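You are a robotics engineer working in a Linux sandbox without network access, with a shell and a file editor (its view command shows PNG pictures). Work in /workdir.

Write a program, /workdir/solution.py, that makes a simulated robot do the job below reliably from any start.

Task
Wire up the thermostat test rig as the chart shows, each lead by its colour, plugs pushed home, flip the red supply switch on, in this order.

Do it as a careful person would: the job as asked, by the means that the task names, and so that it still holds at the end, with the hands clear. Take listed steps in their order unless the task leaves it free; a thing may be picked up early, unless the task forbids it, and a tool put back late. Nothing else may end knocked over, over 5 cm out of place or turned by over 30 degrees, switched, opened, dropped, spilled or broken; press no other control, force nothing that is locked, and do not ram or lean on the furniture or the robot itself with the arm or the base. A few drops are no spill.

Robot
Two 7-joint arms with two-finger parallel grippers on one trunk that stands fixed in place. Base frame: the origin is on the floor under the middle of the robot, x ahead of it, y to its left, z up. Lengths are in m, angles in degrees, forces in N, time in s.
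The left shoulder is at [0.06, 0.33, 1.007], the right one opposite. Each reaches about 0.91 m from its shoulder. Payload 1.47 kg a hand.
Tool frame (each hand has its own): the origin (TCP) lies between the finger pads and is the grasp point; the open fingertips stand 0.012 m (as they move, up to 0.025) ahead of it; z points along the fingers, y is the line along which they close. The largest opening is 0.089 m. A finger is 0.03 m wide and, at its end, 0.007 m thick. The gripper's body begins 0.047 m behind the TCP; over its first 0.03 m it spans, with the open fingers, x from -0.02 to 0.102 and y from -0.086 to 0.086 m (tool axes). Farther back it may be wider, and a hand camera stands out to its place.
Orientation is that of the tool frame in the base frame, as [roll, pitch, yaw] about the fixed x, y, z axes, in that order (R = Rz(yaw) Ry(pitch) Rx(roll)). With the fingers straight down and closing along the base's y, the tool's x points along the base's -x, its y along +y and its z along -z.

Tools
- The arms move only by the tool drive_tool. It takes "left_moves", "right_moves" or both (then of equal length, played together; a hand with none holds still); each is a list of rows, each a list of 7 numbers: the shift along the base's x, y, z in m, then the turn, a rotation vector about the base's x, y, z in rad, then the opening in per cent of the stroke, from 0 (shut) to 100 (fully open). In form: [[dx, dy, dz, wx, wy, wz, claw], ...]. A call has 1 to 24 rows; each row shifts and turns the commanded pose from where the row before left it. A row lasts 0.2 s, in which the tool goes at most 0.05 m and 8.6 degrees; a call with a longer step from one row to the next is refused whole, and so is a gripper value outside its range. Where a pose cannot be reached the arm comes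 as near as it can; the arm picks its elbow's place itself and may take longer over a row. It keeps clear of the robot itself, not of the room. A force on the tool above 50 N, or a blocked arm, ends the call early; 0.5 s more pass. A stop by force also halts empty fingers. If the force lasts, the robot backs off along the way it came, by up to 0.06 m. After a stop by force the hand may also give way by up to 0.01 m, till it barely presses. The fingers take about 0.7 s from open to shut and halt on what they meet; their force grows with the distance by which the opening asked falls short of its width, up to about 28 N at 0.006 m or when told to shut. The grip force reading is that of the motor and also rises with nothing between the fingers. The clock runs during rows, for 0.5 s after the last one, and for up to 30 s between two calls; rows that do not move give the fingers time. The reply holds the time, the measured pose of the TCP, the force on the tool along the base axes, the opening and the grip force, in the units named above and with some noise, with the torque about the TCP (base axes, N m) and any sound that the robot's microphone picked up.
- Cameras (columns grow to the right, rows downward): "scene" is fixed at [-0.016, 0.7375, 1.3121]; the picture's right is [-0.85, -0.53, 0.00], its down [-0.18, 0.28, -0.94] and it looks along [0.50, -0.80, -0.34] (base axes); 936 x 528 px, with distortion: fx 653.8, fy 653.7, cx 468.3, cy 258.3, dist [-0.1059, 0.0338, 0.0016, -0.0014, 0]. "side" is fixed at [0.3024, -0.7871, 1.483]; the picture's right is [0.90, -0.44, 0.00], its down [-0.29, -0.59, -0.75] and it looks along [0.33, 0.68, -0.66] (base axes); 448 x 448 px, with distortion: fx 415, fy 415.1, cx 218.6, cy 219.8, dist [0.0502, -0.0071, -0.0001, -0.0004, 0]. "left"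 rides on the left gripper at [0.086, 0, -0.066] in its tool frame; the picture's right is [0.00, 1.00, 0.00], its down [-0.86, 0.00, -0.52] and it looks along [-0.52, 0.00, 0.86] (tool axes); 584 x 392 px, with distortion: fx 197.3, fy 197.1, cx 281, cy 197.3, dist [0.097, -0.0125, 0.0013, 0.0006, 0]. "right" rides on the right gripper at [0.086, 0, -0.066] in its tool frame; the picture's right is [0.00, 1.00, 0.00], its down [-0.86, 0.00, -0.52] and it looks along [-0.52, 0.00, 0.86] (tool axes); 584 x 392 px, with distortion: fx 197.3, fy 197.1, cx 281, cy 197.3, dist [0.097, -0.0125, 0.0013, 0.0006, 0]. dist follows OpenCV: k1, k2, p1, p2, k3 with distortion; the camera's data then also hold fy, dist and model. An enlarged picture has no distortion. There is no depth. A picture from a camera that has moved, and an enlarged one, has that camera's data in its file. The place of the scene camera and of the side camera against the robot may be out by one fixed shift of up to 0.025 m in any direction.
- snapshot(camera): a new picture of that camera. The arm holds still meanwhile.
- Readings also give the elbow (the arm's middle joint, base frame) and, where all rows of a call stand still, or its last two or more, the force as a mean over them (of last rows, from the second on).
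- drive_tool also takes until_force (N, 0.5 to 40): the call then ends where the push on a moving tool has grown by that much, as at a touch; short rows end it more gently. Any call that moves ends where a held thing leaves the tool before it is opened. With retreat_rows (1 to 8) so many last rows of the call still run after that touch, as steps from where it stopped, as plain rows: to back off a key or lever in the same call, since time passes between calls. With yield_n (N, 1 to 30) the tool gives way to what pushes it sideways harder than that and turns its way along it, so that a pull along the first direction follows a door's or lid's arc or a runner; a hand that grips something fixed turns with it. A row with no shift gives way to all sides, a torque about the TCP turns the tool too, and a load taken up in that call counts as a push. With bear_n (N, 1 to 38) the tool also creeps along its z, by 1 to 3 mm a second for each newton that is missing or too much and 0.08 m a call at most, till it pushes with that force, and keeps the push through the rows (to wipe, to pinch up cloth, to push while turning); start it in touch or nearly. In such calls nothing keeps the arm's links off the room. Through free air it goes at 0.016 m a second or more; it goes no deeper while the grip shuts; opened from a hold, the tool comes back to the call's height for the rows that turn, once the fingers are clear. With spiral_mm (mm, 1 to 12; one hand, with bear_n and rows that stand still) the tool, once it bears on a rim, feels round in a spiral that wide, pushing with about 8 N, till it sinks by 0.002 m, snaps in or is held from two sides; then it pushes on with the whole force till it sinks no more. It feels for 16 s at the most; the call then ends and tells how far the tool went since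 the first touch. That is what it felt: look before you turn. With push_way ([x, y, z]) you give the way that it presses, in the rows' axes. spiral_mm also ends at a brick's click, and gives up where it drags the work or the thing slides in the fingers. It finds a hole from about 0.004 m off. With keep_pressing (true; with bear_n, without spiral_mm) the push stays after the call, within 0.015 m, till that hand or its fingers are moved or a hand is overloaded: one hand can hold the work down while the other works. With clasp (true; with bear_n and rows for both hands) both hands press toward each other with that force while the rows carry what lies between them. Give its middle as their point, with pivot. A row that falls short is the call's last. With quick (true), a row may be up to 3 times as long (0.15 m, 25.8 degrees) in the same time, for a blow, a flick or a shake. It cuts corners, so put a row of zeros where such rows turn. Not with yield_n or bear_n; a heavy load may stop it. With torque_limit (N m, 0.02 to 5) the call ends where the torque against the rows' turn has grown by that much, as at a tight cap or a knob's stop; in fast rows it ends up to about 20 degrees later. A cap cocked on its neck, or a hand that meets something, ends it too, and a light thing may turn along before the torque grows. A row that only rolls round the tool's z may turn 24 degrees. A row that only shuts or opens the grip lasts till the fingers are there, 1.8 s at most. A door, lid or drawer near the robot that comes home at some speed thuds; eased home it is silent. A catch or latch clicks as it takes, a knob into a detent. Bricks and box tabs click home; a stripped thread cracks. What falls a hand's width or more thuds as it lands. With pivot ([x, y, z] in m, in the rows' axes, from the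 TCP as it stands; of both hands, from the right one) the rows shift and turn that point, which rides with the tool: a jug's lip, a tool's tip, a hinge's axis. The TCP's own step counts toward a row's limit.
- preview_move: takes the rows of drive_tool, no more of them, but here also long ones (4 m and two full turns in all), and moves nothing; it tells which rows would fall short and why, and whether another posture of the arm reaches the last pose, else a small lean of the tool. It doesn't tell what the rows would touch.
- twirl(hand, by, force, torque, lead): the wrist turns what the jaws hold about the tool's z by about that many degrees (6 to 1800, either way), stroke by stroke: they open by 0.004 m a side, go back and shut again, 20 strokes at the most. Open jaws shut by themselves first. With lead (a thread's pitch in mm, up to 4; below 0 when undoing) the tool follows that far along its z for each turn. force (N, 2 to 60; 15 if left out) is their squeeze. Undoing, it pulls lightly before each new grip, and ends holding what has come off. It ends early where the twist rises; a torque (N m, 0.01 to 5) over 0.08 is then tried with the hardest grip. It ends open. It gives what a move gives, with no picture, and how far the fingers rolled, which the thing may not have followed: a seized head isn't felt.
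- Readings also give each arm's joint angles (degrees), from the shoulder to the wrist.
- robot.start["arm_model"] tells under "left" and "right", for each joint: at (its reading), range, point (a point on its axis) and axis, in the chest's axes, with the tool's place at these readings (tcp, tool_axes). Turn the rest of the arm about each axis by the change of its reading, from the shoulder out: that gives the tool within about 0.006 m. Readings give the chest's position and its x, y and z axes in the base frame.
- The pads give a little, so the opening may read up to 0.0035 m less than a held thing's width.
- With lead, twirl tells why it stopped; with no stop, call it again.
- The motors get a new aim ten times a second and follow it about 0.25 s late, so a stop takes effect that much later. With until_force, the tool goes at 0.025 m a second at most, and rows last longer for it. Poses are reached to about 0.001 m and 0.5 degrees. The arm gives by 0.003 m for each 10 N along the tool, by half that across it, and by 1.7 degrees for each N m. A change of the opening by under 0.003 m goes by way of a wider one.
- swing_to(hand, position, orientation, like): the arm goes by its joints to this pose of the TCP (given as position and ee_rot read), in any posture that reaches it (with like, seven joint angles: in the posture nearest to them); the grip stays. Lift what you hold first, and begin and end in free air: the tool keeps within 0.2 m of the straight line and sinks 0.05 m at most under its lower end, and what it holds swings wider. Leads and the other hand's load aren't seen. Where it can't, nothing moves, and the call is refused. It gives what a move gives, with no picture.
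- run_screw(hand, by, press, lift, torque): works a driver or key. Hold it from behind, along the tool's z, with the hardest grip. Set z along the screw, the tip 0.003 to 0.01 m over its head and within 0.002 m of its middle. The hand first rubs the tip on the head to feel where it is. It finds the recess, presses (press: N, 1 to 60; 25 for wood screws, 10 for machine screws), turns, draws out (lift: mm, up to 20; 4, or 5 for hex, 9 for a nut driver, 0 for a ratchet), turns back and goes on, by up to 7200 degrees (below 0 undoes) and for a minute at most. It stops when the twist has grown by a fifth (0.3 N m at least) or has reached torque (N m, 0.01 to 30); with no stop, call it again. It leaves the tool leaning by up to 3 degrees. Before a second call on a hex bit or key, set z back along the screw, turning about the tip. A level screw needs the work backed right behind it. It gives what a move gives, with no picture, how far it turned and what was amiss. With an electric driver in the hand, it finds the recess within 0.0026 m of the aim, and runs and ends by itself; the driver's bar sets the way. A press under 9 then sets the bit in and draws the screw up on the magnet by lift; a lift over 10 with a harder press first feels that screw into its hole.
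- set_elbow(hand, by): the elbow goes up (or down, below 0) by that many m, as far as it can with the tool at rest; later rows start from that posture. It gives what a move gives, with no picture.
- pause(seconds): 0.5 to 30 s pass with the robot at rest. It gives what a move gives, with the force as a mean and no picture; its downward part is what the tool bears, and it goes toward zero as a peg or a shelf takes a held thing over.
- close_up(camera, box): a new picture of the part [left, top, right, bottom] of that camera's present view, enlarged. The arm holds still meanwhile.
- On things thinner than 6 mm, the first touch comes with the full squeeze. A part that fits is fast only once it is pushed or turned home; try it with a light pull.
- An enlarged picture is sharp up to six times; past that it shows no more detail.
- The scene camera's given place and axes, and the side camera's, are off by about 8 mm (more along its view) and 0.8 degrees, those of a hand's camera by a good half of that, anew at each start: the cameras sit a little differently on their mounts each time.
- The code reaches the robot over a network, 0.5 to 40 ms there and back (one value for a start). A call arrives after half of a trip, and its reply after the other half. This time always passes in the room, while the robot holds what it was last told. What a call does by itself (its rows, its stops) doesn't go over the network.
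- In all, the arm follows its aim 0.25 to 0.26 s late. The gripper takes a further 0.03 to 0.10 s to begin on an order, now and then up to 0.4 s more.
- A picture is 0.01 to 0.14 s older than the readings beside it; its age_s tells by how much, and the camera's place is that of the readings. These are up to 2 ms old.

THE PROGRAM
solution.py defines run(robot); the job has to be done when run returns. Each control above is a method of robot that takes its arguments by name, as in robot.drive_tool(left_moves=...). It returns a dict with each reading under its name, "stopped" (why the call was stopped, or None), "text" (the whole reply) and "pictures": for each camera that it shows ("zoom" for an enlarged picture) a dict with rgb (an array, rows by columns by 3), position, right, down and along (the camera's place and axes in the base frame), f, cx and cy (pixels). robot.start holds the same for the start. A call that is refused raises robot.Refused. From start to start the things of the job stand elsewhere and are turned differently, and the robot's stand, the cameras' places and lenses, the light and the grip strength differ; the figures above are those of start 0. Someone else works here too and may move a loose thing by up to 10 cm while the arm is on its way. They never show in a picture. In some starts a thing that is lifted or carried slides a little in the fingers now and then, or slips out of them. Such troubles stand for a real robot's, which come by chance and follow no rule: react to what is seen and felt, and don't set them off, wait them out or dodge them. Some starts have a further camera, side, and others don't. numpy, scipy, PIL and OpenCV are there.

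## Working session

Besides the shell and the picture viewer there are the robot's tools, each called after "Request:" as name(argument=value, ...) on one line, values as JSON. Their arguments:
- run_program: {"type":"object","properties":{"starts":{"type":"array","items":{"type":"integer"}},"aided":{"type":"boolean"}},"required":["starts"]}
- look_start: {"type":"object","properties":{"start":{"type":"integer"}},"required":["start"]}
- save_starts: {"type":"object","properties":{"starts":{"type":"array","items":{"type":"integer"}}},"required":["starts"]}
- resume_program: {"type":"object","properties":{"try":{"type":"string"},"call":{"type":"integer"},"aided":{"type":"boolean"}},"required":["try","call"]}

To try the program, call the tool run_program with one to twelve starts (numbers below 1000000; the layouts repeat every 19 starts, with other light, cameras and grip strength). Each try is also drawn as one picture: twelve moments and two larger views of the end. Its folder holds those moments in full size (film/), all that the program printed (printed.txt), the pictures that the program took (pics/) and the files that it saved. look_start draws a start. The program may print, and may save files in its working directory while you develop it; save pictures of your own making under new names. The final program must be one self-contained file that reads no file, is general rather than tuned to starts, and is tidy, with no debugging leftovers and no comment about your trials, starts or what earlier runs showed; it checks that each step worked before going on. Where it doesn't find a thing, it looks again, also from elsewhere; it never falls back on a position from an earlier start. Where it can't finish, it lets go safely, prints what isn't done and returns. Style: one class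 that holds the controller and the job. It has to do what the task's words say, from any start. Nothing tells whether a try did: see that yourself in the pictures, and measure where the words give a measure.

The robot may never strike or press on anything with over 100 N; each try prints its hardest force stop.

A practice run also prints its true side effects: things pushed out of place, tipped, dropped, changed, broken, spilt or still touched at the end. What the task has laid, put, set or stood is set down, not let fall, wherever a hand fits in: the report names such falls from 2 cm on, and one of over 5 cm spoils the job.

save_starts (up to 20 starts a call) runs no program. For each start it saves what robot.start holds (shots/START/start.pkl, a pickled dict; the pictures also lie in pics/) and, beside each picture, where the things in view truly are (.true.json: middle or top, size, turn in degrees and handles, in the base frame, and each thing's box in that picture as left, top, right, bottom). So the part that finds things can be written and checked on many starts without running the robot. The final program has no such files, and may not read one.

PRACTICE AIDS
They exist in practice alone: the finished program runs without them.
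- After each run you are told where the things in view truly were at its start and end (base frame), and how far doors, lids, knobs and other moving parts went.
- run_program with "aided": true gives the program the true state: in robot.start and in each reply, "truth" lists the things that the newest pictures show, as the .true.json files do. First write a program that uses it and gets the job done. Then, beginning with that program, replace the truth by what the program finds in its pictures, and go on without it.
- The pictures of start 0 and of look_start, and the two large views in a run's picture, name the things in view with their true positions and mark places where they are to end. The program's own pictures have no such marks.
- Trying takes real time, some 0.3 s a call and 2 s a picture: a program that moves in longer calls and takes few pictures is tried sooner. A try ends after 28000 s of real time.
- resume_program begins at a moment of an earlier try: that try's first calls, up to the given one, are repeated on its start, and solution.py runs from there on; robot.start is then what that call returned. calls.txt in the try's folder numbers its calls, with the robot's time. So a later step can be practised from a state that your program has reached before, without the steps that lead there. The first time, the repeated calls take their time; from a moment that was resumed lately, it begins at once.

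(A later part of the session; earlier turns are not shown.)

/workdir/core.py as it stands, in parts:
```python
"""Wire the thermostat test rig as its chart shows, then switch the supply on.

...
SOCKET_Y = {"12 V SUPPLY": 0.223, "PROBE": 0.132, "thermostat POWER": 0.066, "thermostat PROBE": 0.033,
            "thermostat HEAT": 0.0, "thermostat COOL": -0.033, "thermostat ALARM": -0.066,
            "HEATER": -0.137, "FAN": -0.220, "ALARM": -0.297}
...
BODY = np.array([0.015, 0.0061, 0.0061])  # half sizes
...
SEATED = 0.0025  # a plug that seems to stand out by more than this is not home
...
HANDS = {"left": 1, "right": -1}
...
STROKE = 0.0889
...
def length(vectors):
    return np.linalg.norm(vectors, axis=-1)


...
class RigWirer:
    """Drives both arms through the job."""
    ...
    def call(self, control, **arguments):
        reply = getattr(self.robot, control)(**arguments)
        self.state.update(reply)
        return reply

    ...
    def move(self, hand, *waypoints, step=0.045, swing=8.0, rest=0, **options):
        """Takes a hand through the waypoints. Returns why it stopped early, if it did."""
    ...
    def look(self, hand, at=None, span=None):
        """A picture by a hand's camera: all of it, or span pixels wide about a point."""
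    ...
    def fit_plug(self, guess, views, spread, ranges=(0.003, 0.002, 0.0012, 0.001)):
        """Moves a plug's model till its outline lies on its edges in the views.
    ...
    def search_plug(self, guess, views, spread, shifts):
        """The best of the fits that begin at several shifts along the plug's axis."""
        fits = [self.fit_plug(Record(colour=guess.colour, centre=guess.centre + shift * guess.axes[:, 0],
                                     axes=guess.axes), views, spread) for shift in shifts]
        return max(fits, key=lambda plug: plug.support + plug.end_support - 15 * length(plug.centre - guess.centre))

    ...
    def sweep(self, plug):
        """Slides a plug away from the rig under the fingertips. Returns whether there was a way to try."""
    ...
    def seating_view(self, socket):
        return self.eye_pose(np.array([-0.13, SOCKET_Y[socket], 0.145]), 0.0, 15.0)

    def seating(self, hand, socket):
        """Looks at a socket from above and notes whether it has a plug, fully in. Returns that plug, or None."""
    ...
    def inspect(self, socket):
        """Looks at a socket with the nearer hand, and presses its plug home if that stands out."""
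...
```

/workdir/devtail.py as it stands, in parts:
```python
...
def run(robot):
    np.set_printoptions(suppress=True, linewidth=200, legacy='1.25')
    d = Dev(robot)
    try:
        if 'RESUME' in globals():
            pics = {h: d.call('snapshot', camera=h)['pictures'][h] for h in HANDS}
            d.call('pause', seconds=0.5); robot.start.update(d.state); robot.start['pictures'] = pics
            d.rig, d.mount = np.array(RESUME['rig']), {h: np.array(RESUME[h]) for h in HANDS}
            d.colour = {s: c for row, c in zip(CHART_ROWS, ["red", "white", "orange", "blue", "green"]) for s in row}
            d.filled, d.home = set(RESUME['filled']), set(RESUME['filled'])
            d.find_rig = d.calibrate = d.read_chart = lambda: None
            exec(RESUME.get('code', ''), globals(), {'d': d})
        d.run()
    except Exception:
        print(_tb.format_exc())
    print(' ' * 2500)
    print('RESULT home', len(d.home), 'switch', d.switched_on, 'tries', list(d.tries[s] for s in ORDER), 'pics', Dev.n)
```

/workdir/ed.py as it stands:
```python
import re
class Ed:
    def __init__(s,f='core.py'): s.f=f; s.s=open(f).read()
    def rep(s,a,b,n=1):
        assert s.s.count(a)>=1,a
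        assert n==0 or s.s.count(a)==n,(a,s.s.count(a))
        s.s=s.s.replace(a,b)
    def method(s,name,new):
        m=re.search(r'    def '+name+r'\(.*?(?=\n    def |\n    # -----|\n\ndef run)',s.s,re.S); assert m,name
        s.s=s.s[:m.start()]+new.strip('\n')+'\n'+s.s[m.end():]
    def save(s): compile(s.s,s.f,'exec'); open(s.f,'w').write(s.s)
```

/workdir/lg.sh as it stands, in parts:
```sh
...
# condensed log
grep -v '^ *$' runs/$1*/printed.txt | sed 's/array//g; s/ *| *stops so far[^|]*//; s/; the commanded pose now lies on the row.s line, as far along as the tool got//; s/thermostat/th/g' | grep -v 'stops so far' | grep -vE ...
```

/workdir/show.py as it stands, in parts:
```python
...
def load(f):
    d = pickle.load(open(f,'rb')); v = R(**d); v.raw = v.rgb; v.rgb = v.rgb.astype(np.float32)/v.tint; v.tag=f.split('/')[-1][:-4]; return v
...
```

```bash
cd /workdir && for r in runs/01[235]_*; do echo "== $r"; grep -v '^ *$' $r/printed.txt | awk '/sliding the|firm.: 0.0/{c=7} c>0{print; c--}' | grep -vE 'mouth|_examine|FORCE|survey|end for' | sed 's/thermostat/th/g; s/.nose.: 0.004, //; s/ *| *stops so far[^|]*//' | cut -c1-190; done | head -150
```

```text
== runs/012_start5
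[ 278.4 s] sliding the green plug away from the rig with the right hand
   mv [-127.9 -328.7   60.2] [-89.9  -0.1   0.1] [-0.6, -0.6, 0.2] 0.0195
   mv [ -29.5 -283.5   -2.6] [-90.    0.2  32.1] [-0.9, -0.1, -0.3] 0.0195
   mv [ -29.9 -284.    -3.1] [-89.9   0.4  32. ] [0.1, -0.5, 0.1] 0.0
   mv [ -15.3 -285.6  -24.4] [-90.3  -0.2  32.2] [-0.5, 0.3, -0.2] 0.0
   mv [ -15.2 -285.5  -22.8] [-89.8  -0.1  31.8] [-0.2, 0.2, 0.0] 0.0
== runs/013_start20
== runs/013_start21
== runs/013_start22
    plan to [-82.  -34.  -39.9] ('left', {'pitch': 5.0, 'gap': 0.018, 'lift': 0.001, 'lean': -18.0, 'hold': 0.317, 'hindrance': 0.0, 'firm': 0.0, 'cost': 2.56}, 'yaw', 80)
[ 102.0 s] taking the blue plug for th COOL with the left hand
    closed True width 0.0 off [-1.2  0.6  2.9] [ 0.  -0.2  0.3] F [-0.4, 0.2, 0.0] grip 22.5
[ 116.0 s] the fingers shut on 0.0 mm, which is not a plug alone
[ 122.4 s] sliding the blue plug away from the rig with the left hand
    grips 6 least hindrance 0.0
    plan to [-40. -33.   0.] None
    plan to [-82.  -34.  -39.9] ('left', {'pitch': 5.0, 'gap': 0.018, 'lift': 0.001, 'lean': -15.0, 'hold': 0.389, 'hindrance': 0.0, 'firm': 0.0, 'cost': 2.037}, 'yaw', 79)
[ 145.8 s] taking the blue plug for th COOL with the left hand
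    closed True width 0.0135 off [0.3 0.1 1.2] [ 0.1  0.1 -0.1] F [-0.1, 0.2, 0.0] grip 28.0
[ 162.0 s] laying the blue plug down for a new grip
    lower from [-88.1 -34.5  29.1] w 0.0135 F [-0.8, -0.3, -0.7]
== runs/013_start23
== runs/013_start24
    plan to [-82.  222.  -39.9] ('left', {'pitch': 5.0, 'gap': 0.018, 'lift': 0.001, 'lean': -18.0, 'hold': 0.322, 'hindrance': 0.0, 'firm': 0.0, 'cost': 2.527}, 'yaw', 81)
[ 198.2 s] taking the red plug for 12 V SUPPLY with the left hand
    closed True width 0.0131 off [ 0.5 -1.2  1.7] [ 0.3 -0.2 -0.1] F [-0.5, -0.2, 2.8] grip 27.7
[ 214.8 s] laying the red plug down for a new grip
    lower from [-91.6 221.7  32.2] w 0.0131 F [-0.2, 0.0, 0.1]
    plan to [ -82.  -298.   -39.9] ('right', {'pitch': 5.0, 'gap': 0.023, 'lift': 0.001, 'lean': 24.0, 'hold': 0.122, 'hindrance': 0.0, 'firm': 0.0, 'cost': 3.707}, 'yaw', -82)
[ 522.5 s] taking the green plug for ALARM with the right hand
    closed True width 0.0 off [-2.7 -3.7  3.1] [0.2 0.  0.1] F [-7.9, -0.2, 7.6] grip 22.5
[ 536.0 s] the fingers shut on 0.0 mm, which is not a plug alone
== runs/013_start25
== runs/013_start26
== runs/013_start27
== runs/013_start28
    plan to [ -82.  -222.   -39.9] ('right', {'pitch': 5.0, 'gap': 0.018, 'lift': 0.001, 'lean': 15.0, 'hold': 0.383, 'hindrance': 0.0, 'firm': 0.0, 'cost': 2.07}, 'yaw', -54)
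[ 453.0 s] taking the blue plug for FAN with the right hand
    closed True width 0.0141 off [-0.1 -1.6 -0.5] [0.1 0.3 0. ] F [0.4, 0.1, -0.4] grip 27.5
[ 467.7 s] laying the blue plug down for a new grip
    lower from [ -88.8 -222.4   36.3] w 0.0135 F [0.4, 0.2, -0.9]
== runs/013_start30
    plan to [ -82.  -102.   -39.9] ('right', {'pitch': 5.0, 'gap': 0.018, 'lift': 0.001, 'lean': -18.0, 'hold': 0.322, 'hindrance': 0.05, 'firm': 0.0, 'cost': 2.577}, 'yaw', -189)
[ 697.9 s] taking the white plug for PROBE with the right hand
[ 703.7 s] the white plug is not where it was
    grips 3 least hindrance 0.03
    plan to [-82.   34.  -39.9] ('right', {'pitch': 5.0, 'gap': 0.018, 'lift': 0.001, 'lean': 21.0, 'hold': 0.278, 'hindrance': 0.033, 'firm': 0.0, 'cost': 2.917}, 'yaw', -23)
[ 709.7 s] taking the white plug for th PROBE with the right hand
[ 717.2 s] the white plug is not where it was
[ 723.6 s] the white plug for th PROBE is not in sight
== runs/013_start31
    plan to [-70.  -30.  -39.9] ('left', {'pitch': 5.0, 'gap': 0.018, 'lift': 0.001, 'lean': -15.0, 'hold': 0.378, 'hindrance': 0.0, 'firm': 0.0, 'cost': 2.103}, 'yaw', 81)
[ 101.6 s] taking the blue plug for th COOL with the left hand
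    closed True width 0.0136 off [-0.2 -0.  -1. ] [ 0.1 -0.   0.3] F [-0.4, 0.2, 0.9] grip 21.5
[ 114.6 s] laying the blue plug down for a new grip
    lower from [-78.5 -32.8  30.3] w 0.0136 F [-1.1, 0.4, 0.5]
== runs/013_start33
    plan to [ -82.  -222.   -39.9] ('right', {'pitch': 5.0, 'gap': 0.018, 'lift': 0.001, 'lean': 24.0, 'hold': 0.217, 'hindrance': 0.0, 'firm': 0.0, 'cost': 3.34}, 'yaw', -49)
[ 740.9 s] taking the blue plug for FAN with the right hand
    closed True width 0.0 off [-0.2 -3.4  4.1] [0.4 0.  0. ] F [-3.4, -1.8, 5.6] grip 15.1
[ 755.3 s] the fingers shut on 0.0 mm, which is not a plug alone
[ 761.6 s] sliding the blue plug away from the rig with the right hand
    grips 3 least hindrance 0.0
    plan to [ -40. -220.    0.] None
    plan to [ -82.  -222.   -39.9] ('right', {'pitch': 5.0, 'gap': 0.018, 'lift': 0.001, 'lean': 21.0, 'hold': 0.272, 'hindrance': 0.0, 'firm': 0.0, 'cost': 2.917}, 'yaw', -46)
[ 787.8 s] taking the blue plug for FAN with the right hand
    closed True width 0.0135 off [0.2 1.5 1.3] [-0.1 -0.2 -0.1] F [-0.8, 0.2, -0.3] grip 20.4
[ 800.5 s] laying the blue plug down for a new grip
    lower from [ -88.4 -224.7   36.4] w 0.0135 F [-0.8, 0.8, 0.8]
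== runs/015_start29
== runs/015_start30
    plan to [-74.  -30.  -39.9] ('left', {'pitch': 5.0, 'gap': 0.023, 'lift': 0.001, 'lean': -12.0, 'hold': 0.406, 'hindrance': 0.0, 'firm': 0.0, 'cost': 1.647}, 'yaw', 84)
[ 103.3 s] taking the blue plug for th COOL with the left hand
    closed True width 0.0133 off [ 0.9 -0.5 -0. ] [0.2 0.  0. ] F [-0.2, -0.5, -0.1] grip 28.2
[ 119.3 s] laying the blue plug down for a new grip
    lower from [-81.8 -27.6  30.5] w 0.0133 F [0.2, 0.4, -0.2]
== runs/015_start32
== runs/015_start33
    plan to [ -82.  -222.   -39.9] ('right', {'pitch': 5.0, 'gap': 0.018, 'lift': 0.001, 'lean': 24.0, 'hold': 0.228, 'hindrance': 0.0, 'firm': 0.0, 'cost': 3.273}, 'yaw', -49)
[ 607.8 s] taking the blue plug for FAN with the right hand
    closed True width 0.0 off [-0.6 -2.3  3.6] [0.2 0.1 0. ] F [-2.5, -2.4, 4.6] grip 15.5
[ 621.0 s] the fingers shut on 0.0 mm, which is not a plug alone
[ 628.2 s] sliding the blue plug away from the rig with the right hand
    grips 3 least hindrance 0.0
    plan to [ -40. -220.    0.] None
    plan to [ -82.  -222.   -39.9] ('right', {'pitch': 5.0, 'gap': 0.018, 'lift': 0.001, 'lean': 21.0, 'hold': 0.283, 'hindrance': 0.0, 'firm': 0.0, 'cost': 2.85}, 'yaw', -45)
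[ 654.9 s] taking the blue plug for FAN with the right hand
[ 661.8 s] the blue plug is not where it was
     v102_seating white at [-14.7 132.1   0. ] shift [0.3 0.1 0. ] turn [0.1 0.  0.1] rise -0.0 sup 1.00 1.00
     v103_seating orange at [-14.4   0.2  -0. ] shift [ 0.6  0.2 -0. ] turn [ 2.5  0.  -0.6] rise -0.1 sup 1.00 1.00
     v104_seating red at [-14.7  66.1  -0. ] shift [ 0.3  0.1 -0. ] turn [-0.7  0.1 -0.1] rise -0.1 sup 1.00 1.00
== runs/015_start34
== runs/015_start35
== runs/015_start36
== runs/015_start37
    plan to [-78.  -34.  -39.9] ('left', {'pitch': 5.0, 'gap': 0.018, 'lift': 0.001, 'lean': -18.0, 'hold': 0.322, 'hindrance': 0.0, 'firm': 0.0, 'cost': 2.527}, 'yaw', 82)
[ 102.6 s] taking the blue plug for th COOL with the left hand
    closed True width 0.0131 off [-0.1 -0.6  1.1] [ 0.4 -0.5 -0.3] F [-0.8, -0.8, 3.3] grip 28.0
[ 118.9 s] laying the blue plug down for a new grip
    lower from [-87.4 -31.3  30.3] w 0.0129 F [-1.0, 0.4, 0.2]
    plan to [ -82.  -222.   -39.9] ('right', {'pitch': 5.0, 'gap': 0.018, 'lift': 0.001, 'lean': 24.0, 'hold': 0.206, 'hindrance': 0.0, 'firm': 0.0, 'cost': 3.407}, 'yaw', -47)
[ 484.5 s] taking the blue plug for FAN with the right hand
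      >> 500.7 set_gap stops so far: 1, the hardest at 50 N | stopped in row 3 (right hand): the force on the tool passed its limit at 50 N (the readings are from after the stop)
    closed True width 0.0003 off [-1.  -3.3  2.7] [-0.5 -0.2  0. ] F [-0.1, 0.2, 0.0] grip 22.6
[ 500.7 s] the fingers shut on 0.3 mm, which is not a plug alone
      >> 502.0 set_gap stops so far: 1, the hardest at 50 N
== runs/015_start38
    plan to [ -82.  -222.   -39.9] ('right', {'pitch': 5.0, 'gap': 0.018, 'lift': 0.001, 'lean': 21.0, 'hold': 0.272, 'hindrance': 0.0, 'firm': 0.0, 'cost': 2.917}, 'yaw', -54)
[ 496.4 s] taking the blue plug for FAN with the right hand
    closed True width 0.0136 off [ 1.7  2.2 -1.1] [ 0.1 -0.3  0.3] F [0.4, -0.3, 1.4] grip 27.6
[ 510.5 s] laying the blue plug down for a new grip
    lower from [ -90.4 -223.6   33.9] w 0.0136 F [0.3, 0.3, -0.5]
== runs/015_start40
== runs/015_start49
    plan to [-74.  -30.  -39.9] ('left', {'pitch': 5.0, 'gap': 0.023, 'lift': 0.001, 'lean': -12.0, 'hold': 0.411, 'hindrance': 0.0, 'firm': 0.0, 'cost': 1.613}, 'yaw', 86)
[ 101.7 s] taking the blue plug for th COOL with the left hand
    closed True width 0.013 off [-1.5 -0.  -0.4] [0.1 0.  0.1] F [-0.6, -0.1, 0.9] grip 27.6
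[ 117.2 s] laying the blue plug down for a new grip
    lower from [-78.3 -32.3  31.5] w 0.013 F [0.3, 0.6, 0.0]
== runs/015_start52
```

```bash
cd /workdir && cat > t16.py <<'EOF'
import re,glob,numpy as np,collections
d=collections.defaultdict(list)
for f in sorted(glob.glob('runs/01[35]_*/printed.txt')):
    for l in open(f):
        m=re.match(r'\s+(v\d+)_seating (\w+) at \[([^\]]*)\] shift \[([^\]]*)\].*sup ([\d.]+) ([\d.]+)',l)
        if m:
            s=[float(x) for x in m[4].split()]
            d[m[2]].append((s[0],float(m[5]),float(m[6]),f[5:16],m[1],m[3]))
for c,v in d.items():
    a=np.array([x[0] for x in v]); print(c,len(a),np.percentile(a,[0,1,5,50,95,100]).round(2))
    for x in sorted(v)[:5]: print('    ',x)
EOF
python3 t16.py; grep -h "pressing" runs/0*/printed.txt | wc -l; grep -A6 "pressing" runs/01*/printed.txt | cut -c1-220 | head -60
```

```text
green 101 [-1.7 -0.9 -0.8  0.5  1.4  2.2]
     (-1.7, 0.92, 0.94, '015_start40', 'v115', ' -16.7 -295.5    0. ')
     (-0.9, 0.99, 0.94, '013_start25', 'v104', ' -15.9 -297.    -0. ')
     (-0.9, 1.0, 1.0, '013_start24', 'v021', '-15.9 -65.8  -0. ')
     (-0.8, 0.93, 0.94, '015_start36', 'v090', ' -15.8 -296.4   -0.1')
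     (-0.8, 0.97, 0.88, '013_start24', 'v107', ' -15.8 -297.2   -0. ')
blue 103 [-0.6  -0.6  -0.2   0.5   1.49  2.  ]
     (-0.6, 1.0, 1.0, '013_start28', 'v079', ' -15.6 -219.9   -0. ')
     (-0.6, 1.0, 1.0, '013_start30', 'v107', ' -15.6 -219.6   -0. ')
     (-0.5, 1.0, 1.0, '013_start28', 'v094', ' -15.5 -220.1   -0. ')
     (-0.3, 0.97, 0.88, '015_start30', 'v093', ' -15.3 -220.3   -0. ')
     (-0.3, 1.0, 1.0, '013_start33', 'v116', ' -15.3 -220.    -0. ')
orange 110 [-1.5  -0.99 -0.8   0.4   1.15  2.  ]
     (-1.5, 0.97, 1.0, '015_start35', 'v096', '-16.5   1.2  -0. ')
     (-1.0, 1.0, 1.0, '013_start33', 'v110', '-16.    0.1  -0. ')
     (-0.9, 1.0, 1.0, '013_start33', 'v033', '-15.9   0.2  -0. ')
     (-0.9, 1.0, 1.0, '013_start33', 'v094', ' -15.9 -136.8   -0. ')
     (-0.8, 0.99, 1.0, '015_start52', 'v191', '-15.8   0.3  -0. ')
red 109 [-1.4  -1.4  -0.84  0.4   1.32  1.9 ]
     (-1.4, 1.0, 1.0, '013_start22', 'v052', '-16.4 222.8  -0. ')
     (-1.4, 1.0, 1.0, '015_start52', 'v174', '-16.4 220.9   0.1')
     (-1.4, 1.0, 1.0, '015_start52', 'v187', '-16.4 220.7   0.1')
     (-1.1, 1.0, 1.0, '013_start22', 'v093', '-16.1 222.8  -0. ')
     (-1.1, 1.0, 1.0, '015_start52', 'v091', '-16.1 222.7  -0. ')
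white 110 [-5.1  -4.17 -1.16  0.1   0.6   0.9 ]
     (-5.1, 0.32, 0.65, '013_start30', 'v060', '-20.1 131.    0. ')
     (-4.2, 1.0, 1.0, '013_start33', 'v074', '-19.2 131.9   0. ')
     (-3.9, 1.0, 1.0, '013_start33', 'v075', '-18.9 131.5   0. ')
     (-2.8, 0.97, 0.88, '015_start52', 'v175', '-17.8 132.3  -0. ')
     (-1.8, 0.97, 0.88, '015_start52', 'v188', '-16.8 132.6  -0. ')
26
runs/010_start5/printed.txt:[ 949.4 s] pressing the plug in thermostat HEAT home
runs/010_start5/printed.txt-      >> 950.4 press_home stops so far: 1, the hardest at 50 N
runs/010_start5/printed.txt-      >> 951.1 close_on stops so far: 1, the hardest at 50 N
runs/010_start5/printed.txt-      >> 951.8 settle stops so far: 1, the hardest at 50 N
runs/010_start5/printed.txt-      >> 952.5 settle stops so far: 1, the hardest at 50 N
runs/010_start5/printed.txt-      >> 953.2 settle stops so far: 1, the hardest at 50 N
runs/010_start5/printed.txt-      >> 955.6 close_on stops so far: 1, the hardest at 50 N
--
runs/010_start5/printed.txt:[ 996.0 s] pressing the plug in thermostat HEAT home
runs/010_start5/printed.txt-      >> 997.1 press_home stops so far: 1, the hardest at 50 N
runs/010_start5/printed.txt-      >> 997.8 close_on stops so far: 1, the hardest at 50 N
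runs/010_start5/printed.txt-      >> 998.5 settle stops so far: 1, the hardest at 50 N
runs/010_start5/printed.txt-      >> 999.3 settle stops so far: 1, the hardest at 50 N
runs/010_start5/printed.txt-      >> 1000.0 settle stops so far: 1, the hardest at 50 N
runs/010_start5/printed.txt-      >> 1002.1 close_on stops so far: 1, the hardest at 50 N
--
runs/013_start33/printed.txt:[ 557.4 s] pressing the plug in PROBE home
runs/013_start33/printed.txt-    closed True width 0.0125 off [ 0.1  0.  -0. ] [-0.1 -0.5  0.1] F [0.1, 1.8, -0.3] grip 21.1
runs/013_start33/printed.txt-      >> 568.6 push heard: snap | stopped in row 13 (right hand): FORCE; the commanded pose now lies on the row's line, as far along as the tool got
runs/013_start33/printed.txt-    push True went [4.7 0.4 0.2] F [-2.7, 1.6, -0.3] w 0.0125 j [  26.   46.    4.   80.   -9.   49. -147.]
runs/013_start33/printed.txt-     v076_seating white at [-14.8 131.8   0. ] shift [ 0.2 -0.2  0. ] turn [2.3 0.  0.8] rise -0.0 sup 1.00 1.00
runs/013_start33/printed.txt-  survey v077 t=575.0 try 0: r L396 ; o L396 (-141,191,-2); g L444 (-197,-280,-65); b L432 (-10,-346,-49); w L450 (-260,-194,-103)
runs/013_start33/printed.txt-    end for thermostat PROBE snare 0.0 [] plug (array([-260.2, -193.6]), 1.25, 0.81)
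--
runs/015_start52/printed.txt:[1157.6 s] pressing the plug in PROBE home
runs/015_start52/printed.txt-    closed True width 0.0124 off [-1.4 -0.7  0.7] [0.1 0.2 0.3] F [0.1, 2.7, 0.1] grip 26.5
runs/015_start52/printed.txt-      >> 1168.0 push stopped in row 10 (right hand): FORCE; the commanded pose now lies on the row's line, as far along as the tool got
runs/015_start52/printed.txt-    push False went [0.3 0.4 0.1] F [-2.1, 1.5, 0.8] w 0.0124 j [  25.   45.    6.   81.  -10.   48. -144.]
runs/015_start52/printed.txt-     v176_seating white at [-15.5 132.6  -0. ] shift [-0.5  0.6 -0. ] turn [-1.8  0.  -0.9] rise -0.0 sup 1.00 1.00
runs/015_start52/printed.txt-     v177_seating red at [-15.4  67.4  -0. ] shift [-0.4  1.4 -0. ] turn [-0.4  0.  -1.1] rise -0.0 sup 1.00 1.00
runs/015_start52/printed.txt-     v178_seating white at [-15.4  33.5  -0. ] shift [-0.4  0.5 -0. ] turn [-2.3  0.  -0.3] rise -0.0 sup 1.00 1.00
--
runs/015_start52/printed.txt:[1186.5 s] pressing the plug in PROBE home
runs/015_start52/printed.txt-    closed True width 0.0126 off [-0.6  0.1  0.9] [ 0.   0.2 -0.5] F [-0.7, -1.0, 0.3] grip 26.8
runs/015_start52/printed.txt-      >> 1197.1 push stopped in row 10 (right hand): FORCE; the commanded pose now lies on the row's line, as far along as the tool got
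runs/015_start52/printed.txt-    push False went [0.2 0.  0.2] F [-0.2, -0.6, 0.0] w 0.0126 j [   6.   52.   35.   78.  -38.   56. -129.]
runs/015_start52/printed.txt-     v186_seating white at [-15.6 133.4  -0. ] shift [-0.6  1.4 -0. ] turn [-1.   0.  -1.3] rise -0.0 sup 1.00 1.00
runs/015_start52/printed.txt-     v187_seating red at [-16.4 220.7   0.1] shift [-1.4 -2.3  0.1] turn [-0.6  0.2  5.2] rise -0.2 sup 1.00 1.00
runs/015_start52/printed.txt-     v188_seating white at [-16.8 132.6  -0. ] shift [-1.8  0.6 -0. ] turn [-1.9  0.  -1.2] rise -0.0 sup 0.97 0.88
```

```bash
cd /workdir && cat > t16.py <<'EOF'
import re,glob,sys,numpy as np,collections,pickle,os
from core import SOCKET_Y
same=[];other=[]
for f in sorted(glob.glob(sys.argv[1]+'/printed.txt')):
    d=collections.defaultdict(list)
    for l in open(f):
        m=re.match(r'\s+(v\d+)_seating (\w+) at \[([^\]]*)\] shift \[([^\]]*)\].*sup ([\d.]+) ([\d.]+)',l)
        if m:
            s=[float(x) for x in m[4].split()]; y=float(m[3].split()[1])/1e3
            k=min(SOCKET_Y,key=lambda k:abs(SOCKET_Y[k]-y))
            p=glob.glob(os.path.dirname(f)+'/**/'+m[1]+'_seating.pkl',recursive=True)
            h=pickle.load(open(p[0],'rb'))['hand'] if p else '?'
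            d[k].append((h,s[0],m[1]))
    for k,v in d.items():
        for x in v[1:]:
            (same if x[0]==v[0][0] else other).append((round(x[1]-v[0][1],1),f[5:16],k,x[2]))
for n,v in (('same',same),('other',other)):
    a=np.array([x[0] for x in v]); print(n,len(a),np.percentile(a,[0,1,5,25,50,75,95,100]).round(2))
    for x in sorted(v)[:8]: print('    ',x)
EOF
python3 t16.py 'runs/01[35]_*'; ls runs/015_start35 | head -20
```

```text
same 212 [-5.6  -2.38 -1.14 -0.4  -0.15  0.1   0.44  1.5 ]
     (-5.6, '013_start30', 'PROBE', 'v060')
     (-2.6, '015_start52', 'thermostat POWER', 'v135')
     (-2.4, '013_start31', '12 V SUPPLY', 'v090')
     (-2.2, '015_start35', 'thermostat HEAT', 'v096')
     (-2.2, '015_start40', 'ALARM', 'v115')
     (-2.2, '015_start52', 'thermostat POWER', 'v189')
     (-2.0, '015_start52', 'thermostat POWER', 'v177')
     (-1.8, '015_start52', 'thermostat PROBE', 'v136')
other 82 [-3.6  -2.79 -1.4  -0.5  -0.15  0.2   1.1   4.5 ]
     (-3.6, '015_start52', 'PROBE', 'v175')
     (-2.6, '015_start52', 'PROBE', 'v188')
     (-2.0, '015_start52', 'PROBE', 'v133')
     (-1.6, '013_start31', 'thermostat HEAT', 'v094')
     (-1.4, '015_start52', 'PROBE', 'v185')
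     (-1.4, '015_start52', 'PROBE', 'v186')
     (-1.3, '015_start52', 'PROBE', 'v176')
     (-1.2, '013_start31', 'thermostat ALARM', 'v096')
cal.pk
calls.txt
film
film.png
pics
printed.txt
solution.py
v001_find_rig.pkl
v002_find_rig.pkl
v003_socket_views.pkl
v004_socket_views.pkl
v005_socket_views.pkl
v006_socket_views.pkl
v007_socket_views.pkl
v008_socket_views.pkl
v009_socket_views.pkl
v010_socket_views.pkl
v011_socket_views.pkl
v012_socket_views.pkl
v013_socket_views.pkl
```

```bash
cd /workdir && cat > e1.py <<'EOF'
from ed import Ed
e=Ed()
e.rep('''SEATED = 0.0025  # a plug that seems to stand out by more than this is not home
''','''SEATED = 0.0025  # a plug that seems to stand out by more than this is not home,
CREEP = 0.0011  # nor is one that has come out by more than this since it was pushed in
''')
e.rep('''        self.gap = {hand: STROKE for hand in HANDS}
''','''        self.gap = {hand: STROKE for hand in HANDS}
        self.swaying = False  # whether the arms have had no rest since the last move
''')
e.rep('''        self.tries = dict.fromkeys(SOCKET_Y, 0)
''','''        self.seat = {}  # socket -> the hand that pushed its plug home, and where that hand then saw the plug
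        self.tries = dict.fromkeys(SOCKET_Y, 0)
''')
e.rep('''        self.state.update(reply)
        return reply
''','''        self.state.update(reply)
        self.swaying = control in ("drive_tool", "swing_to")
        return reply
''')
e.rep('''        """A picture by a hand's camera: all of it, or span pixels wide about a point."""
''','''        """A picture by a hand's camera, once the arm is at rest: all of it, or span pixels wide about a point."""
        if self.swaying:
            self.call("pause", seconds=0.7)
''')
e.rep('''                self.move(hand, pose, rest=1)
                yield''','''                self.move(hand, pose)
                yield''')
e.rep('''self.move(hand, between, high, rest=1) and''','''self.move(hand, between, high) and''')
e.rep('''x=-0.01), above, rest=1):''','''x=-0.01), above):''')
e.rep('''        """The best of the fits that begin at several shifts along the plug's axis."""
        fits = [self.fit_plug(Record(colour=guess.colour, centre=guess.centre + shift * guess.axes[:, 0],
                                     axes=guess.axes), views, spread) for shift in shifts]
''','''        """The best of the fits that begin at several shifts along the plug's axis and across it."""
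        fits = [self.fit_plug(Record(colour=guess.colour, centre=guess.centre + guess.axes[:, :2] @ shift,
                                     axes=guess.axes), views, spread) for shift in product(along, across)]
''')
e.rep('''def search_plug(self, guess, views, spread, shifts):''','''def search_plug(self, guess, views, spread, along, across=(0.0,)):''')
e.rep('''        seen = self.search_plug(plug, views, [0.004, 0.004, 0.0025, 6, 4, 8], (0.0, -0.003, 0.003))
        if seen.support < 0.35 or length(seen.centre - plug.centre) > 0.012:
''','''        for across in ((0.0,), (0.0, -0.004, 0.004, -0.008, 0.008)):
            seen = self.search_plug(plug, views, [0.004, 0.004, 0.0025, 6, 4, 8], (0.0, -0.004, 0.004), across)
            if min(seen.support, seen.end_support) > 0.8:
                break
        if seen.support < 0.35 or length(seen.centre - plug.centre) > 0.013:
''')
e.method('seating','''    def seating(self, hand, socket):
        """Looks at a socket from above and notes whether it has a plug, fully in. Returns that plug, or None."""
        guess = Record(colour=self.colour[socket], centre=np.array([-BODY[0], SOCKET_Y[socket], 0.0]), axes=np.eye(3))
        pose = self.seating_view(socket)
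        pose[3] = 360.0 * round(self.pose(hand)[3] / 360.0)
        self.move(hand, pose)
        plug = self.search_plug(guess, [self.look(hand, guess.centre, 100)], [0.004, 0.001, 0.0002, 10, 0.5, 2],
                                (0.0, -0.004, -0.008))
        present = plug.support > 0.4 and abs(plug.centre[1] - guess.centre[1]) < 0.003
        _, depth = self.seat.setdefault(socket, (hand, plug.centre[0]))
        stands_out = plug.centre[0] < max(guess.centre[0] - SEATED, depth - CREEP) and plug.end_support > 0.4
        (self.filled.add if present else self.filled.discard)(socket)
        if not present or stands_out or socket not in self.home:
            self.home.discard(socket)
            del self.seat[socket]
        return plug if present else None
''')
e.rep('''        """Looks at a socket with the nearer hand, and presses its plug home if that stands out."""
        hand = "left" if SOCKET_Y[socket] + self.rig[1] > 0 else "right"
''','''        """Looks at a socket, with the hand that filled it or the nearer one, and presses its plug home if need be."""
        nearer = "left" if SOCKET_Y[socket] + self.rig[1] > 0 else "right"
        hand = self.seat[socket][0] if socket in self.seat else nearer
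''')
e.rep('''        grips = self.grips(end.plug)
        free = [grip for grip in grips if grip.hindrance < 2.0 + 0.5 * tries]
''','''        # Fingers that lean far tend to ride over the plug as they shut.
        grips = [grip for grip in self.grips(end.plug) if abs(grip.lean) <= (18 if tries < 6 else 21)]
        free = [grip for grip in grips if grip.hindrance < 2.0 + 0.5 * tries]
''')
e.rep('''        if not grips and tries % 4 < 3 and self.sweep(end.plug):''','''        if not grips and tries % 2 and self.sweep(end.plug):''')
e.rep('''for lean in sorted(range(-30, 31, 3), key=abs):''','''for lean in sorted(range(-21, 22, 3), key=abs):''')
e.rep('''            self.move(hand, lookout, rest=2)
            if self.lamp_lit''','''            self.move(hand, lookout)
            if self.lamp_lit''')
e.save()
EOF
python3 e1.py && diff core_v4.py core.py | head -150
```

```text
63c63,64
< SEATED = 0.0025  # a plug that seems to stand out by more than this is not home
---
> SEATED = 0.0025  # a plug that seems to stand out by more than this is not home,
> CREEP = 0.0011  # nor is one that has come out by more than this since it was pushed in
196a198
>         self.swaying = False  # whether the arms have had no rest since the last move
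199a202
>         self.seat = {}  # socket -> the hand that pushed its plug home, and where that hand then saw the plug
211a215
>         self.swaying = control in ("drive_tool", "swing_to")
351c355,357
<         """A picture by a hand's camera: all of it, or span pixels wide about a point."""
---
>         """A picture by a hand's camera, once the arm is at rest: all of it, or span pixels wide about a point."""
>         if self.swaying:
>             self.call("pause", seconds=0.7)
480c486
<                 self.move(hand, pose, rest=1)
---
>                 self.move(hand, pose)
621,624c627,630
<     def search_plug(self, guess, views, spread, shifts):
<         """The best of the fits that begin at several shifts along the plug's axis."""
<         fits = [self.fit_plug(Record(colour=guess.colour, centre=guess.centre + shift * guess.axes[:, 0],
<                                      axes=guess.axes), views, spread) for shift in shifts]
---
>     def search_plug(self, guess, views, spread, along, across=(0.0,)):
>         """The best of the fits that begin at several shifts along the plug's axis and across it."""
>         fits = [self.fit_plug(Record(colour=guess.colour, centre=guess.centre + guess.axes[:, :2] @ shift,
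>                                      axes=guess.axes), views, spread) for shift in product(along, across)]
849c855
<             for lean in sorted(range(-30, 31, 3), key=abs):
---
>             for lean in sorted(range(-21, 22, 3), key=abs):
927c933
<         return not self.move(hand, between, high, rest=1) and self.is_at(hand, high, 0.01, 5.0)
---
>         return not self.move(hand, between, high) and self.is_at(hand, high, 0.01, 5.0)
947c953
<         if self.move(hand, shifted(raised(above, 0.03), x=-0.01), above, rest=1):
---
>         if self.move(hand, shifted(raised(above, 0.03), x=-0.01), above):
951,952c957,961
<         seen = self.search_plug(plug, views, [0.004, 0.004, 0.0025, 6, 4, 8], (0.0, -0.003, 0.003))
<         if seen.support < 0.35 or length(seen.centre - plug.centre) > 0.012:
---
>         for across in ((0.0,), (0.0, -0.004, 0.004, -0.008, 0.008)):
>             seen = self.search_plug(plug, views, [0.004, 0.004, 0.0025, 6, 4, 8], (0.0, -0.004, 0.004), across)
>             if min(seen.support, seen.end_support) > 0.8:
>                 break
>         if seen.support < 0.35 or length(seen.centre - plug.centre) > 0.013:
1183c1192
<         self.move(hand, pose, rest=1)
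---
>         self.move(hand, pose)
1186a1196,1197
>         _, depth = self.seat.setdefault(socket, (hand, plug.centre[0]))
>         stands_out = plug.centre[0] < max(guess.centre[0] - SEATED, depth - CREEP) and plug.end_support > 0.4
1188c1199
<         if not present or (guess.centre[0] - plug.centre[0] > SEATED and plug.end_support > 0.4):
---
>         if not present or stands_out or socket not in self.home:
1189a1201
>             del self.seat[socket]
1209,1210c1221,1223
<         """Looks at a socket with the nearer hand, and presses its plug home if that stands out."""
<         hand = "left" if SOCKET_Y[socket] + self.rig[1] > 0 else "right"
---
>         """Looks at a socket, with the hand that filled it or the nearer one, and presses its plug home if need be."""
>         nearer = "left" if SOCKET_Y[socket] + self.rig[1] > 0 else "right"
>         hand = self.seat[socket][0] if socket in self.seat else nearer
1236c1249,1250
<         grips = self.grips(end.plug)
---
>         # Fingers that lean far tend to ride over the plug as they shut.
>         grips = [grip for grip in self.grips(end.plug) if abs(grip.lean) <= (18 if tries < 6 else 21)]
1239c1253
<         if not grips and tries % 4 < 3 and self.sweep(end.plug):
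---
>         if not grips and tries % 2 and self.sweep(end.plug):
1315c1329
<             self.move(hand, lookout, rest=2)
---
>             self.move(hand, lookout)
```

```bash
cd /workdir && cat > e2.py <<'EOF'
from ed import Ed
e=Ed()
e.rep('''            if not waiting:
                for socket in SOCKET_Y:
                    self.inspect(socket)
                if len(self.home) == len(SOCKET_Y):
                    return True
                continue
''','''            if not waiting:
                seats = dict(self.seat)
                for socket in sorted(SOCKET_Y, key=lambda socket: seats[socket][0]):
                    self.inspect(socket)
                if self.seat == seats:
                    break
                continue
''')
e.rep('''            self.tries[socket] += 1
        return False
''','''            self.tries[socket] += 1
        return len(self.home) == len(SOCKET_Y)
''')
e.rep('''"""Fills all sockets. Returns whether a last look at each has found its plug home."""''','''"""Fills all sockets, and looks them over till none needs more work. Returns whether all plugs are home."""''')
e.save()
EOF
python3 e2.py
cat > t17.py <<'EOF'
import sys,glob,pickle,time,numpy as np
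from core import *
np.set_printoptions(suppress=True,precision=1)
w=RigWirer.__new__(RigWirer)
for f in sorted(glob.glob(sys.argv[1]+'/*_examine.fit')):
    d=pickle.load(open(f,'rb')); folder=f.rsplit('/',1)[0]
    if not f.endswith(d['views'][-1]+'.fit'): continue
    views=[]
    for t in d['views']:
        v=Record(**pickle.load(open(f'{folder}/{t}.pkl','rb'))); v.rgb=v.rgb.astype(np.float32)/v.tint; views.append(v)
    g=Record(**d['guess'])
    old=w.search_plug(g,views,[0.004,0.004,0.0025,6,4,8],(0,-0.003,0.003))
    if min(old.support,old.end_support)>0.8: continue
    t=time.time()
    new=w.search_plug(g,views,[0.004,0.004,0.0025,6,4,8],(0,-0.004,0.004),(0,-0.004,0.004,-0.008,0.008))
    print(f[5:21],g.colour,*[f"| {g.axes.T@(p.centre-g.centre)*1e3} rise {p.rise:.0f} {p.support:.2f} {p.end_support:.2f}" for p in (old,new)],f'{time.time()-t:.1f}s')
EOF
python3 t17.py 'runs/015_*'
```

```text
015_start32/v025 blue | [-0.2  0.6  0. ] rise -2 0.77 1.00 | [-0.2  0.6  0.1] rise -2 0.81 1.00 1.0s
015_start32/v071 blue | [-0.7  0.2  0.8] rise -3 0.79 0.88 | [-0.7  0.2  0.8] rise -3 0.79 0.88 0.9s
015_start33/v091 blue | [ 3.7  2.1 -2.1] rise 0 0.64 0.90 | [ 3.1  0.8 -1.5] rise -1 0.62 0.96 0.8s
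015_start33/v095 blue | [ 5.5  0.5 -0.1] rise -3 0.68 0.77 | [ 5.5  0.6 -0.1] rise -2 0.70 0.77 0.9s
015_start33/v099 blue | [ 2.2  0.4 -0.3] rise -3 0.30 0.56 | [ 2.6  1.1 -0.7] rise -1 0.33 0.62 0.9s
015_start36/v072 blue | [ 2.2 -0.1 -0.9] rise -1 0.78 0.97 | [ 2.1 -0.1 -0.7] rise -1 1.00 1.00 1.0s
015_start36/v078 green | [ 2.6 -0.2 -0.4] rise -2 0.76 0.78 | [ 2.7 -0.4 -0.6] rise -2 0.81 0.81 1.0s
015_start38/v037 red | [ 1.   3.3 -0.5] rise 0 0.59 0.84 | [ 0.6  4.1 -0.1] rise -0 0.99 0.98 1.0s
015_start40/v073 green | [-0.2 -1.1  1.4] rise -5 0.62 0.94 | [-0.2 -1.1  1.4] rise -5 0.62 0.94 0.9s
015_start52/v019 green | [-0.9 -2.5  1. ] rise -2 0.23 0.14 | [-0.8  8.6 -0.1] rise -3 0.99 1.00 1.0s
015_start52/v027 green | [1.1 6.1 0.1] rise -2 0.81 0.58 | [ 1.7  6.4 -0.2] rise -5 0.89 0.93 0.9s
015_start52/v033 blue | [ 3.8 -2.1 -4.9] rise -7 0.14 0.19 | [1.3 7.4 0.5] rise -1 0.99 0.96 1.0s
015_start52/v041 blue | [ 3.9 -1.6 -4.4] rise -8 0.08 0.14 | [0.9 8.4 0.3] rise -2 0.89 0.89 1.0s
015_start52/v046 blue | [1.3 2.8 2.5] rise -8 0.29 0.42 | [1.9 5.5 0.7] rise -3 1.00 1.00 1.0s
015_start52/v050 blue | [-1.7  1.5  0.8] rise -5 0.13 0.05 | [ 2.9  7.8 -0. ] rise -1 0.88 0.93 0.9s
015_start52/v054 blue | [2.6 3.2 0.3] rise -1 0.25 0.49 | [2.2 5.8 1.4] rise -5 0.89 1.00 0.9s
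015_start52/v058 blue | [1.  3.5 2.3] rise -5 0.16 0.27 | [1.5 7.8 0.2] rise -1 0.93 0.93 1.1s
015_start52/v063 blue | [0.8 3.7 3. ] rise -6 0.31 0.42 | [1.6 6.3 0.6] rise 0 0.95 0.95 0.9s
015_start52/v067 orange | [-0.   3.1  3.1] rise -7 0.26 0.35 | [ 1.3  6.1 -1. ] rise 4 0.87 0.96 1.0s
015_start52/v074 orange | [ 0.1  0.5 -0.2] rise -3 0.08 0.24 | [-0.6  8.1  0.1] rise -3 0.89 0.97 0.9s
015_start52/v105 white | [0.9 3.7 2.1] rise -8 0.74 0.72 | [1.2 4.6 0.9] rise -6 0.80 0.86 1.1s
015_start52/v160 blue | [ 6.7  3.  -1.3] rise -4 0.77 0.69 | [ 6.8  3.  -1.3] rise -4 0.75 0.69 1.1s
```

```bash
cd /workdir && sed -i 's/if control not in (.snapshot., .close_up.):/if control not in ("snapshot", "close_up", "pause"):/' devtail.py && python3 - <<'EOF'
import re
s=open('/workdir/devtail.py').read()
s=s.replace("d.filled, d.home = set(RESUME['filled']), set(RESUME['filled'])","d.filled, d.home = set(RESUME['filled']), set(RESUME['filled'])\n            d.seat = {s: ('left' if SOCKET_Y[s] + d.rig[1] > 0 else 'right', -0.015) for s in d.home}")
open('/workdir/devtail.py','w').write(s)
EOF
cat core.py devtail.py > solution.py && python3 -c "import solution" && cp core.py core_v5.py
```

```text
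(no output)
```

Request:
run_program(starts=[52,71,56,54,59,68,57,41,43,47,50,90])

```text
start 52: the program ran to its end; ended at 914 s after 649 calls; force stops 0; side effects: none; picture: runs/017_start52/film.png
truly, at the start (base frame, m): red lead middle [0.58, -0.211, 0.745]; red plug middle [0.549, 0.003, 0.746], turned 120.0 degrees; red plug middle [0.587, -0.43, 0.746], turned -176.0 degrees; white lead middle [0.437, -0.213, 0.743]; white plug middle [0.439, 0.009, 0.746], turned 103.0 degrees; white plug middle [0.434, -0.436, 0.746], turned 95.0 degrees; orange lead middle [0.586, -0.119, 0.743]; orange plug middle [0.616, 0.091, 0.746], turned 43.0 degrees; orange plug middle [0.545, -0.332, 0.746], turned 168.0 degrees; blue lead middle [0.624, -0.127, 0.744]; blue plug middle [0.573, 0.084, 0.746], turned 140.0 degrees; blue plug middle [0.633, -0.346, 0.746], turned 126.0 degrees; green lead middle [0.492, -0.118, 0.743]; green plug middle [0.5, 0.102, 0.746], turned 107.0 degrees; green plug middle [0.482, -0.338, 0.746], turned 96.0 degrees; red supply switch middle [0.709, 0.078, 0.825], turned to -12.0 degrees (shut -12.0, open 12.0)
truly, at the end (base frame, m): red lead middle [0.577, -0.032, 0.767]; red plug middle [0.664, 0.077, 0.785], turned -162.0 degrees; red plug middle [0.665, -0.079, 0.786], turned 90.0 degrees; white lead middle [0.574, -0.116, 0.768]; white plug middle [0.667, -0.013, 0.786], turned -153.0 degrees; white plug middle [0.668, -0.112, 0.786], turned -33.0 degrees; orange lead middle [0.591, -0.148, 0.772]; orange plug middle [0.665, -0.144, 0.786], turned -118.0 degrees; orange plug middle [0.665, -0.281, 0.786], turned 76.0 degrees; blue lead middle [0.558, -0.272, 0.762]; blue plug middle [0.665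, -0.178, 0.786], turned 95.0 degrees; blue plug middle [0.665, -0.365, 0.786], turned -77.0 degrees; green lead middle [0.563, -0.323, 0.766]; green plug middle [0.665, -0.21, 0.786], turned -168.0 degrees; green plug middle [0.665, -0.442, 0.787], turned -163.0 degrees; red supply switch middle [0.711, 0.078, 0.825], turned to 12.0 degrees (shut -12.0, open 12.0)
truly, parts that move: red supply switch turns from -12 (shut) to 12 (open) degrees: -12 at the start, -12 to 12 on the way, 12 at the end
                                                                                                                                                                                                                                                                                                                                                                                                                                                                                                                                                                                                                                                                                                                                                                                                                                                                                                                                                                                                                                                                                                                                                                                                                                                                                                                                                                                                                                                                                                                                                                                                                                                                                                                                                                                                                                                                                                                                                                    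                                                                                                                                                                                                                                                                                                                                                                                                                                                                                                                                                      
RESULT home 10 switch True tries [1, 1, 1, 1, 2, 1, 1, 6, 2, 1] pics 118

start 71: the program ran to its end; ended at 1386 s after 950 calls; force stops 0; side effects: rig red a on the floor; rig red b on the floor; picture: runs/017_start71/film.png
truly, at the start (base frame, m): red lead middle [0.58, -0.211, 0.745]; red plug middle [0.549, 0.003, 0.746], turned 120.0 degrees; red plug middle [0.587, -0.43, 0.746], turned -176.0 degrees; white lead middle [0.437, -0.213, 0.743]; white plug middle [0.439, 0.009, 0.746], turned 103.0 degrees; white plug middle [0.434, -0.436, 0.746], turned 95.0 degrees; orange lead middle [0.586, -0.119, 0.743]; orange plug middle [0.616, 0.091, 0.746], turned 43.0 degrees; orange plug middle [0.545, -0.332, 0.746], turned 168.0 degrees; blue lead middle [0.624, -0.127, 0.744]; blue plug middle [0.573, 0.084, 0.746], turned 140.0 degrees; blue plug middle [0.633, -0.346, 0.746], turned 126.0 degrees; green lead middle [0.492, -0.118, 0.743]; green plug middle [0.5, 0.102, 0.746], turned 107.0 degrees; green plug middle [0.482, -0.338, 0.746], turned 96.0 degrees; red supply switch middle [0.709, 0.078, 0.825], turned to -12.0 degrees (shut -12.0, open 12.0)
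truly, at the end (base frame, m): red lead middle [0.529, 0.03, 0.021]; red plug middle [0.502, 0.211, 0.006], turned -98.0 degrees; red plug middle [0.491, -0.152, 0.006], turned 143.0 degrees; white lead middle [0.551, -0.062, 0.763]; white plug middle [0.667, -0.013, 0.786], turned -48.0 degrees; white plug middle [0.667, -0.112, 0.786], turned -27.0 degrees; orange lead middle [0.596, 0.012, 0.762]; orange plug middle [0.665, -0.145, 0.785], turned 177.0 degrees; orange plug middle [0.572, 0.187, 0.688], turned -135.0 degrees; blue lead middle [0.558, -0.271, 0.762]; blue plug middle [0.665, -0.178, 0.786], turned -49.0 degrees; blue plug middle [0.665, -0.365, 0.785], turned 20.0 degrees; green lead middle [0.563, -0.326, 0.764]; green plug middle [0.665, -0.211, 0.786], turned -165.0 degrees; green plug middle [0.665, -0.442, 0.785], turned 18.0 degrees; red supply switch middle [0.709, 0.078, 0.825], turned to -12.0 degrees (shut -12.0, open 12.0)
truly, parts that move: red supply switch turns from -12 (shut) to 12 (open) degrees: -12 at the start, -12 to -12 on the way, -12 at the end
                                                                                                                                                                                                                                                                                                                                                                                                                                                                                                                                                                                                                                                                                                                                                                                                                                                                                                                                                                                                                                                                                                                                                                                                                                                                                                                                        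                                                                                                                                                                                                                                                                                                                                                                                                                                                                                                                                                                                                                                                                                                                                                                                                                                                                                                                                                                                                                                                                                                                                                                               
RESULT home 7 switch False tries [1, 1, 1, 16, 16, 1, 1, 15, 2, 1] pics 212

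start 56: the program ran to its end; ended at 713 s after 510 calls; force stops 0; side effects: none; picture: runs/017_start56/film.png
truly, at the start (base frame, m): red lead middle [0.522, -0.07, 0.743]; red plug middle [0.526, 0.15, 0.747], turned 90.0 degrees; red plug middle [0.516, -0.29, 0.746], turned 32.0 degrees; white lead middle [0.401, -0.003, 0.743]; white plug middle [0.406, 0.219, 0.746], turned 102.0 degrees; white plug middle [0.396, -0.226, 0.746], turned 94.0 degrees; orange lead middle [0.516, 0.027, 0.743]; orange plug middle [0.542, 0.246, 0.746], turned 119.0 degrees; orange plug middle [0.489, -0.191, 0.746], turned 74.0 degrees; blue lead middle [0.585, 0.02, 0.743]; blue plug middle [0.593, 0.24, 0.746], turned 113.0 degrees; blue plug middle [0.576, -0.2, 0.746], turned 112.0 degrees; green lead middle [0.451, -0.031, 0.743]; green plug middle [0.452, 0.189, 0.746], turned 109.0 degrees; green plug middle [0.449, -0.252, 0.746], turned 98.0 degrees; red supply switch middle [0.659, 0.228, 0.825], turned to -12.0 degrees (shut -12.0, open 12.0)
truly, at the end (base frame, m): red lead middle [0.504, 0.155, 0.763]; red plug middle [0.615, 0.228, 0.785], turned -174.0 degrees; red plug middle [0.615, 0.071, 0.786], turned -64.0 degrees; white lead middle [0.501, 0.091, 0.762]; white plug middle [0.617, 0.137, 0.786], turned -101.0 degrees; white plug middle [0.617, 0.038, 0.785], turned 22.0 degrees; orange lead middle [0.503, -0.062, 0.761]; orange plug middle [0.615, 0.005, 0.786], turned -135.0 degrees; orange plug middle [0.615, -0.132, 0.785], turned -4.0 degrees; blue lead middle [0.508, -0.122, 0.762]; blue plug middle [0.615, -0.028, 0.786], turned -166.0 degrees; blue plug middle [0.615, -0.215, 0.786], turned -29.0 degrees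; green lead middle [0.512, -0.176, 0.766]; green plug middle [0.615, -0.061, 0.786], turned 168.0 degrees; green plug middle [0.615, -0.292, 0.786], turned -16.0 degrees; red supply switch middle [0.661, 0.228, 0.825], turned to 12.0 degrees (shut -12.0, open 12.0)
truly, parts that move: red supply switch turns from -12 (shut) to 12 (open) degrees: -12 at the start, -12 to 12 on the way, 12 at the end
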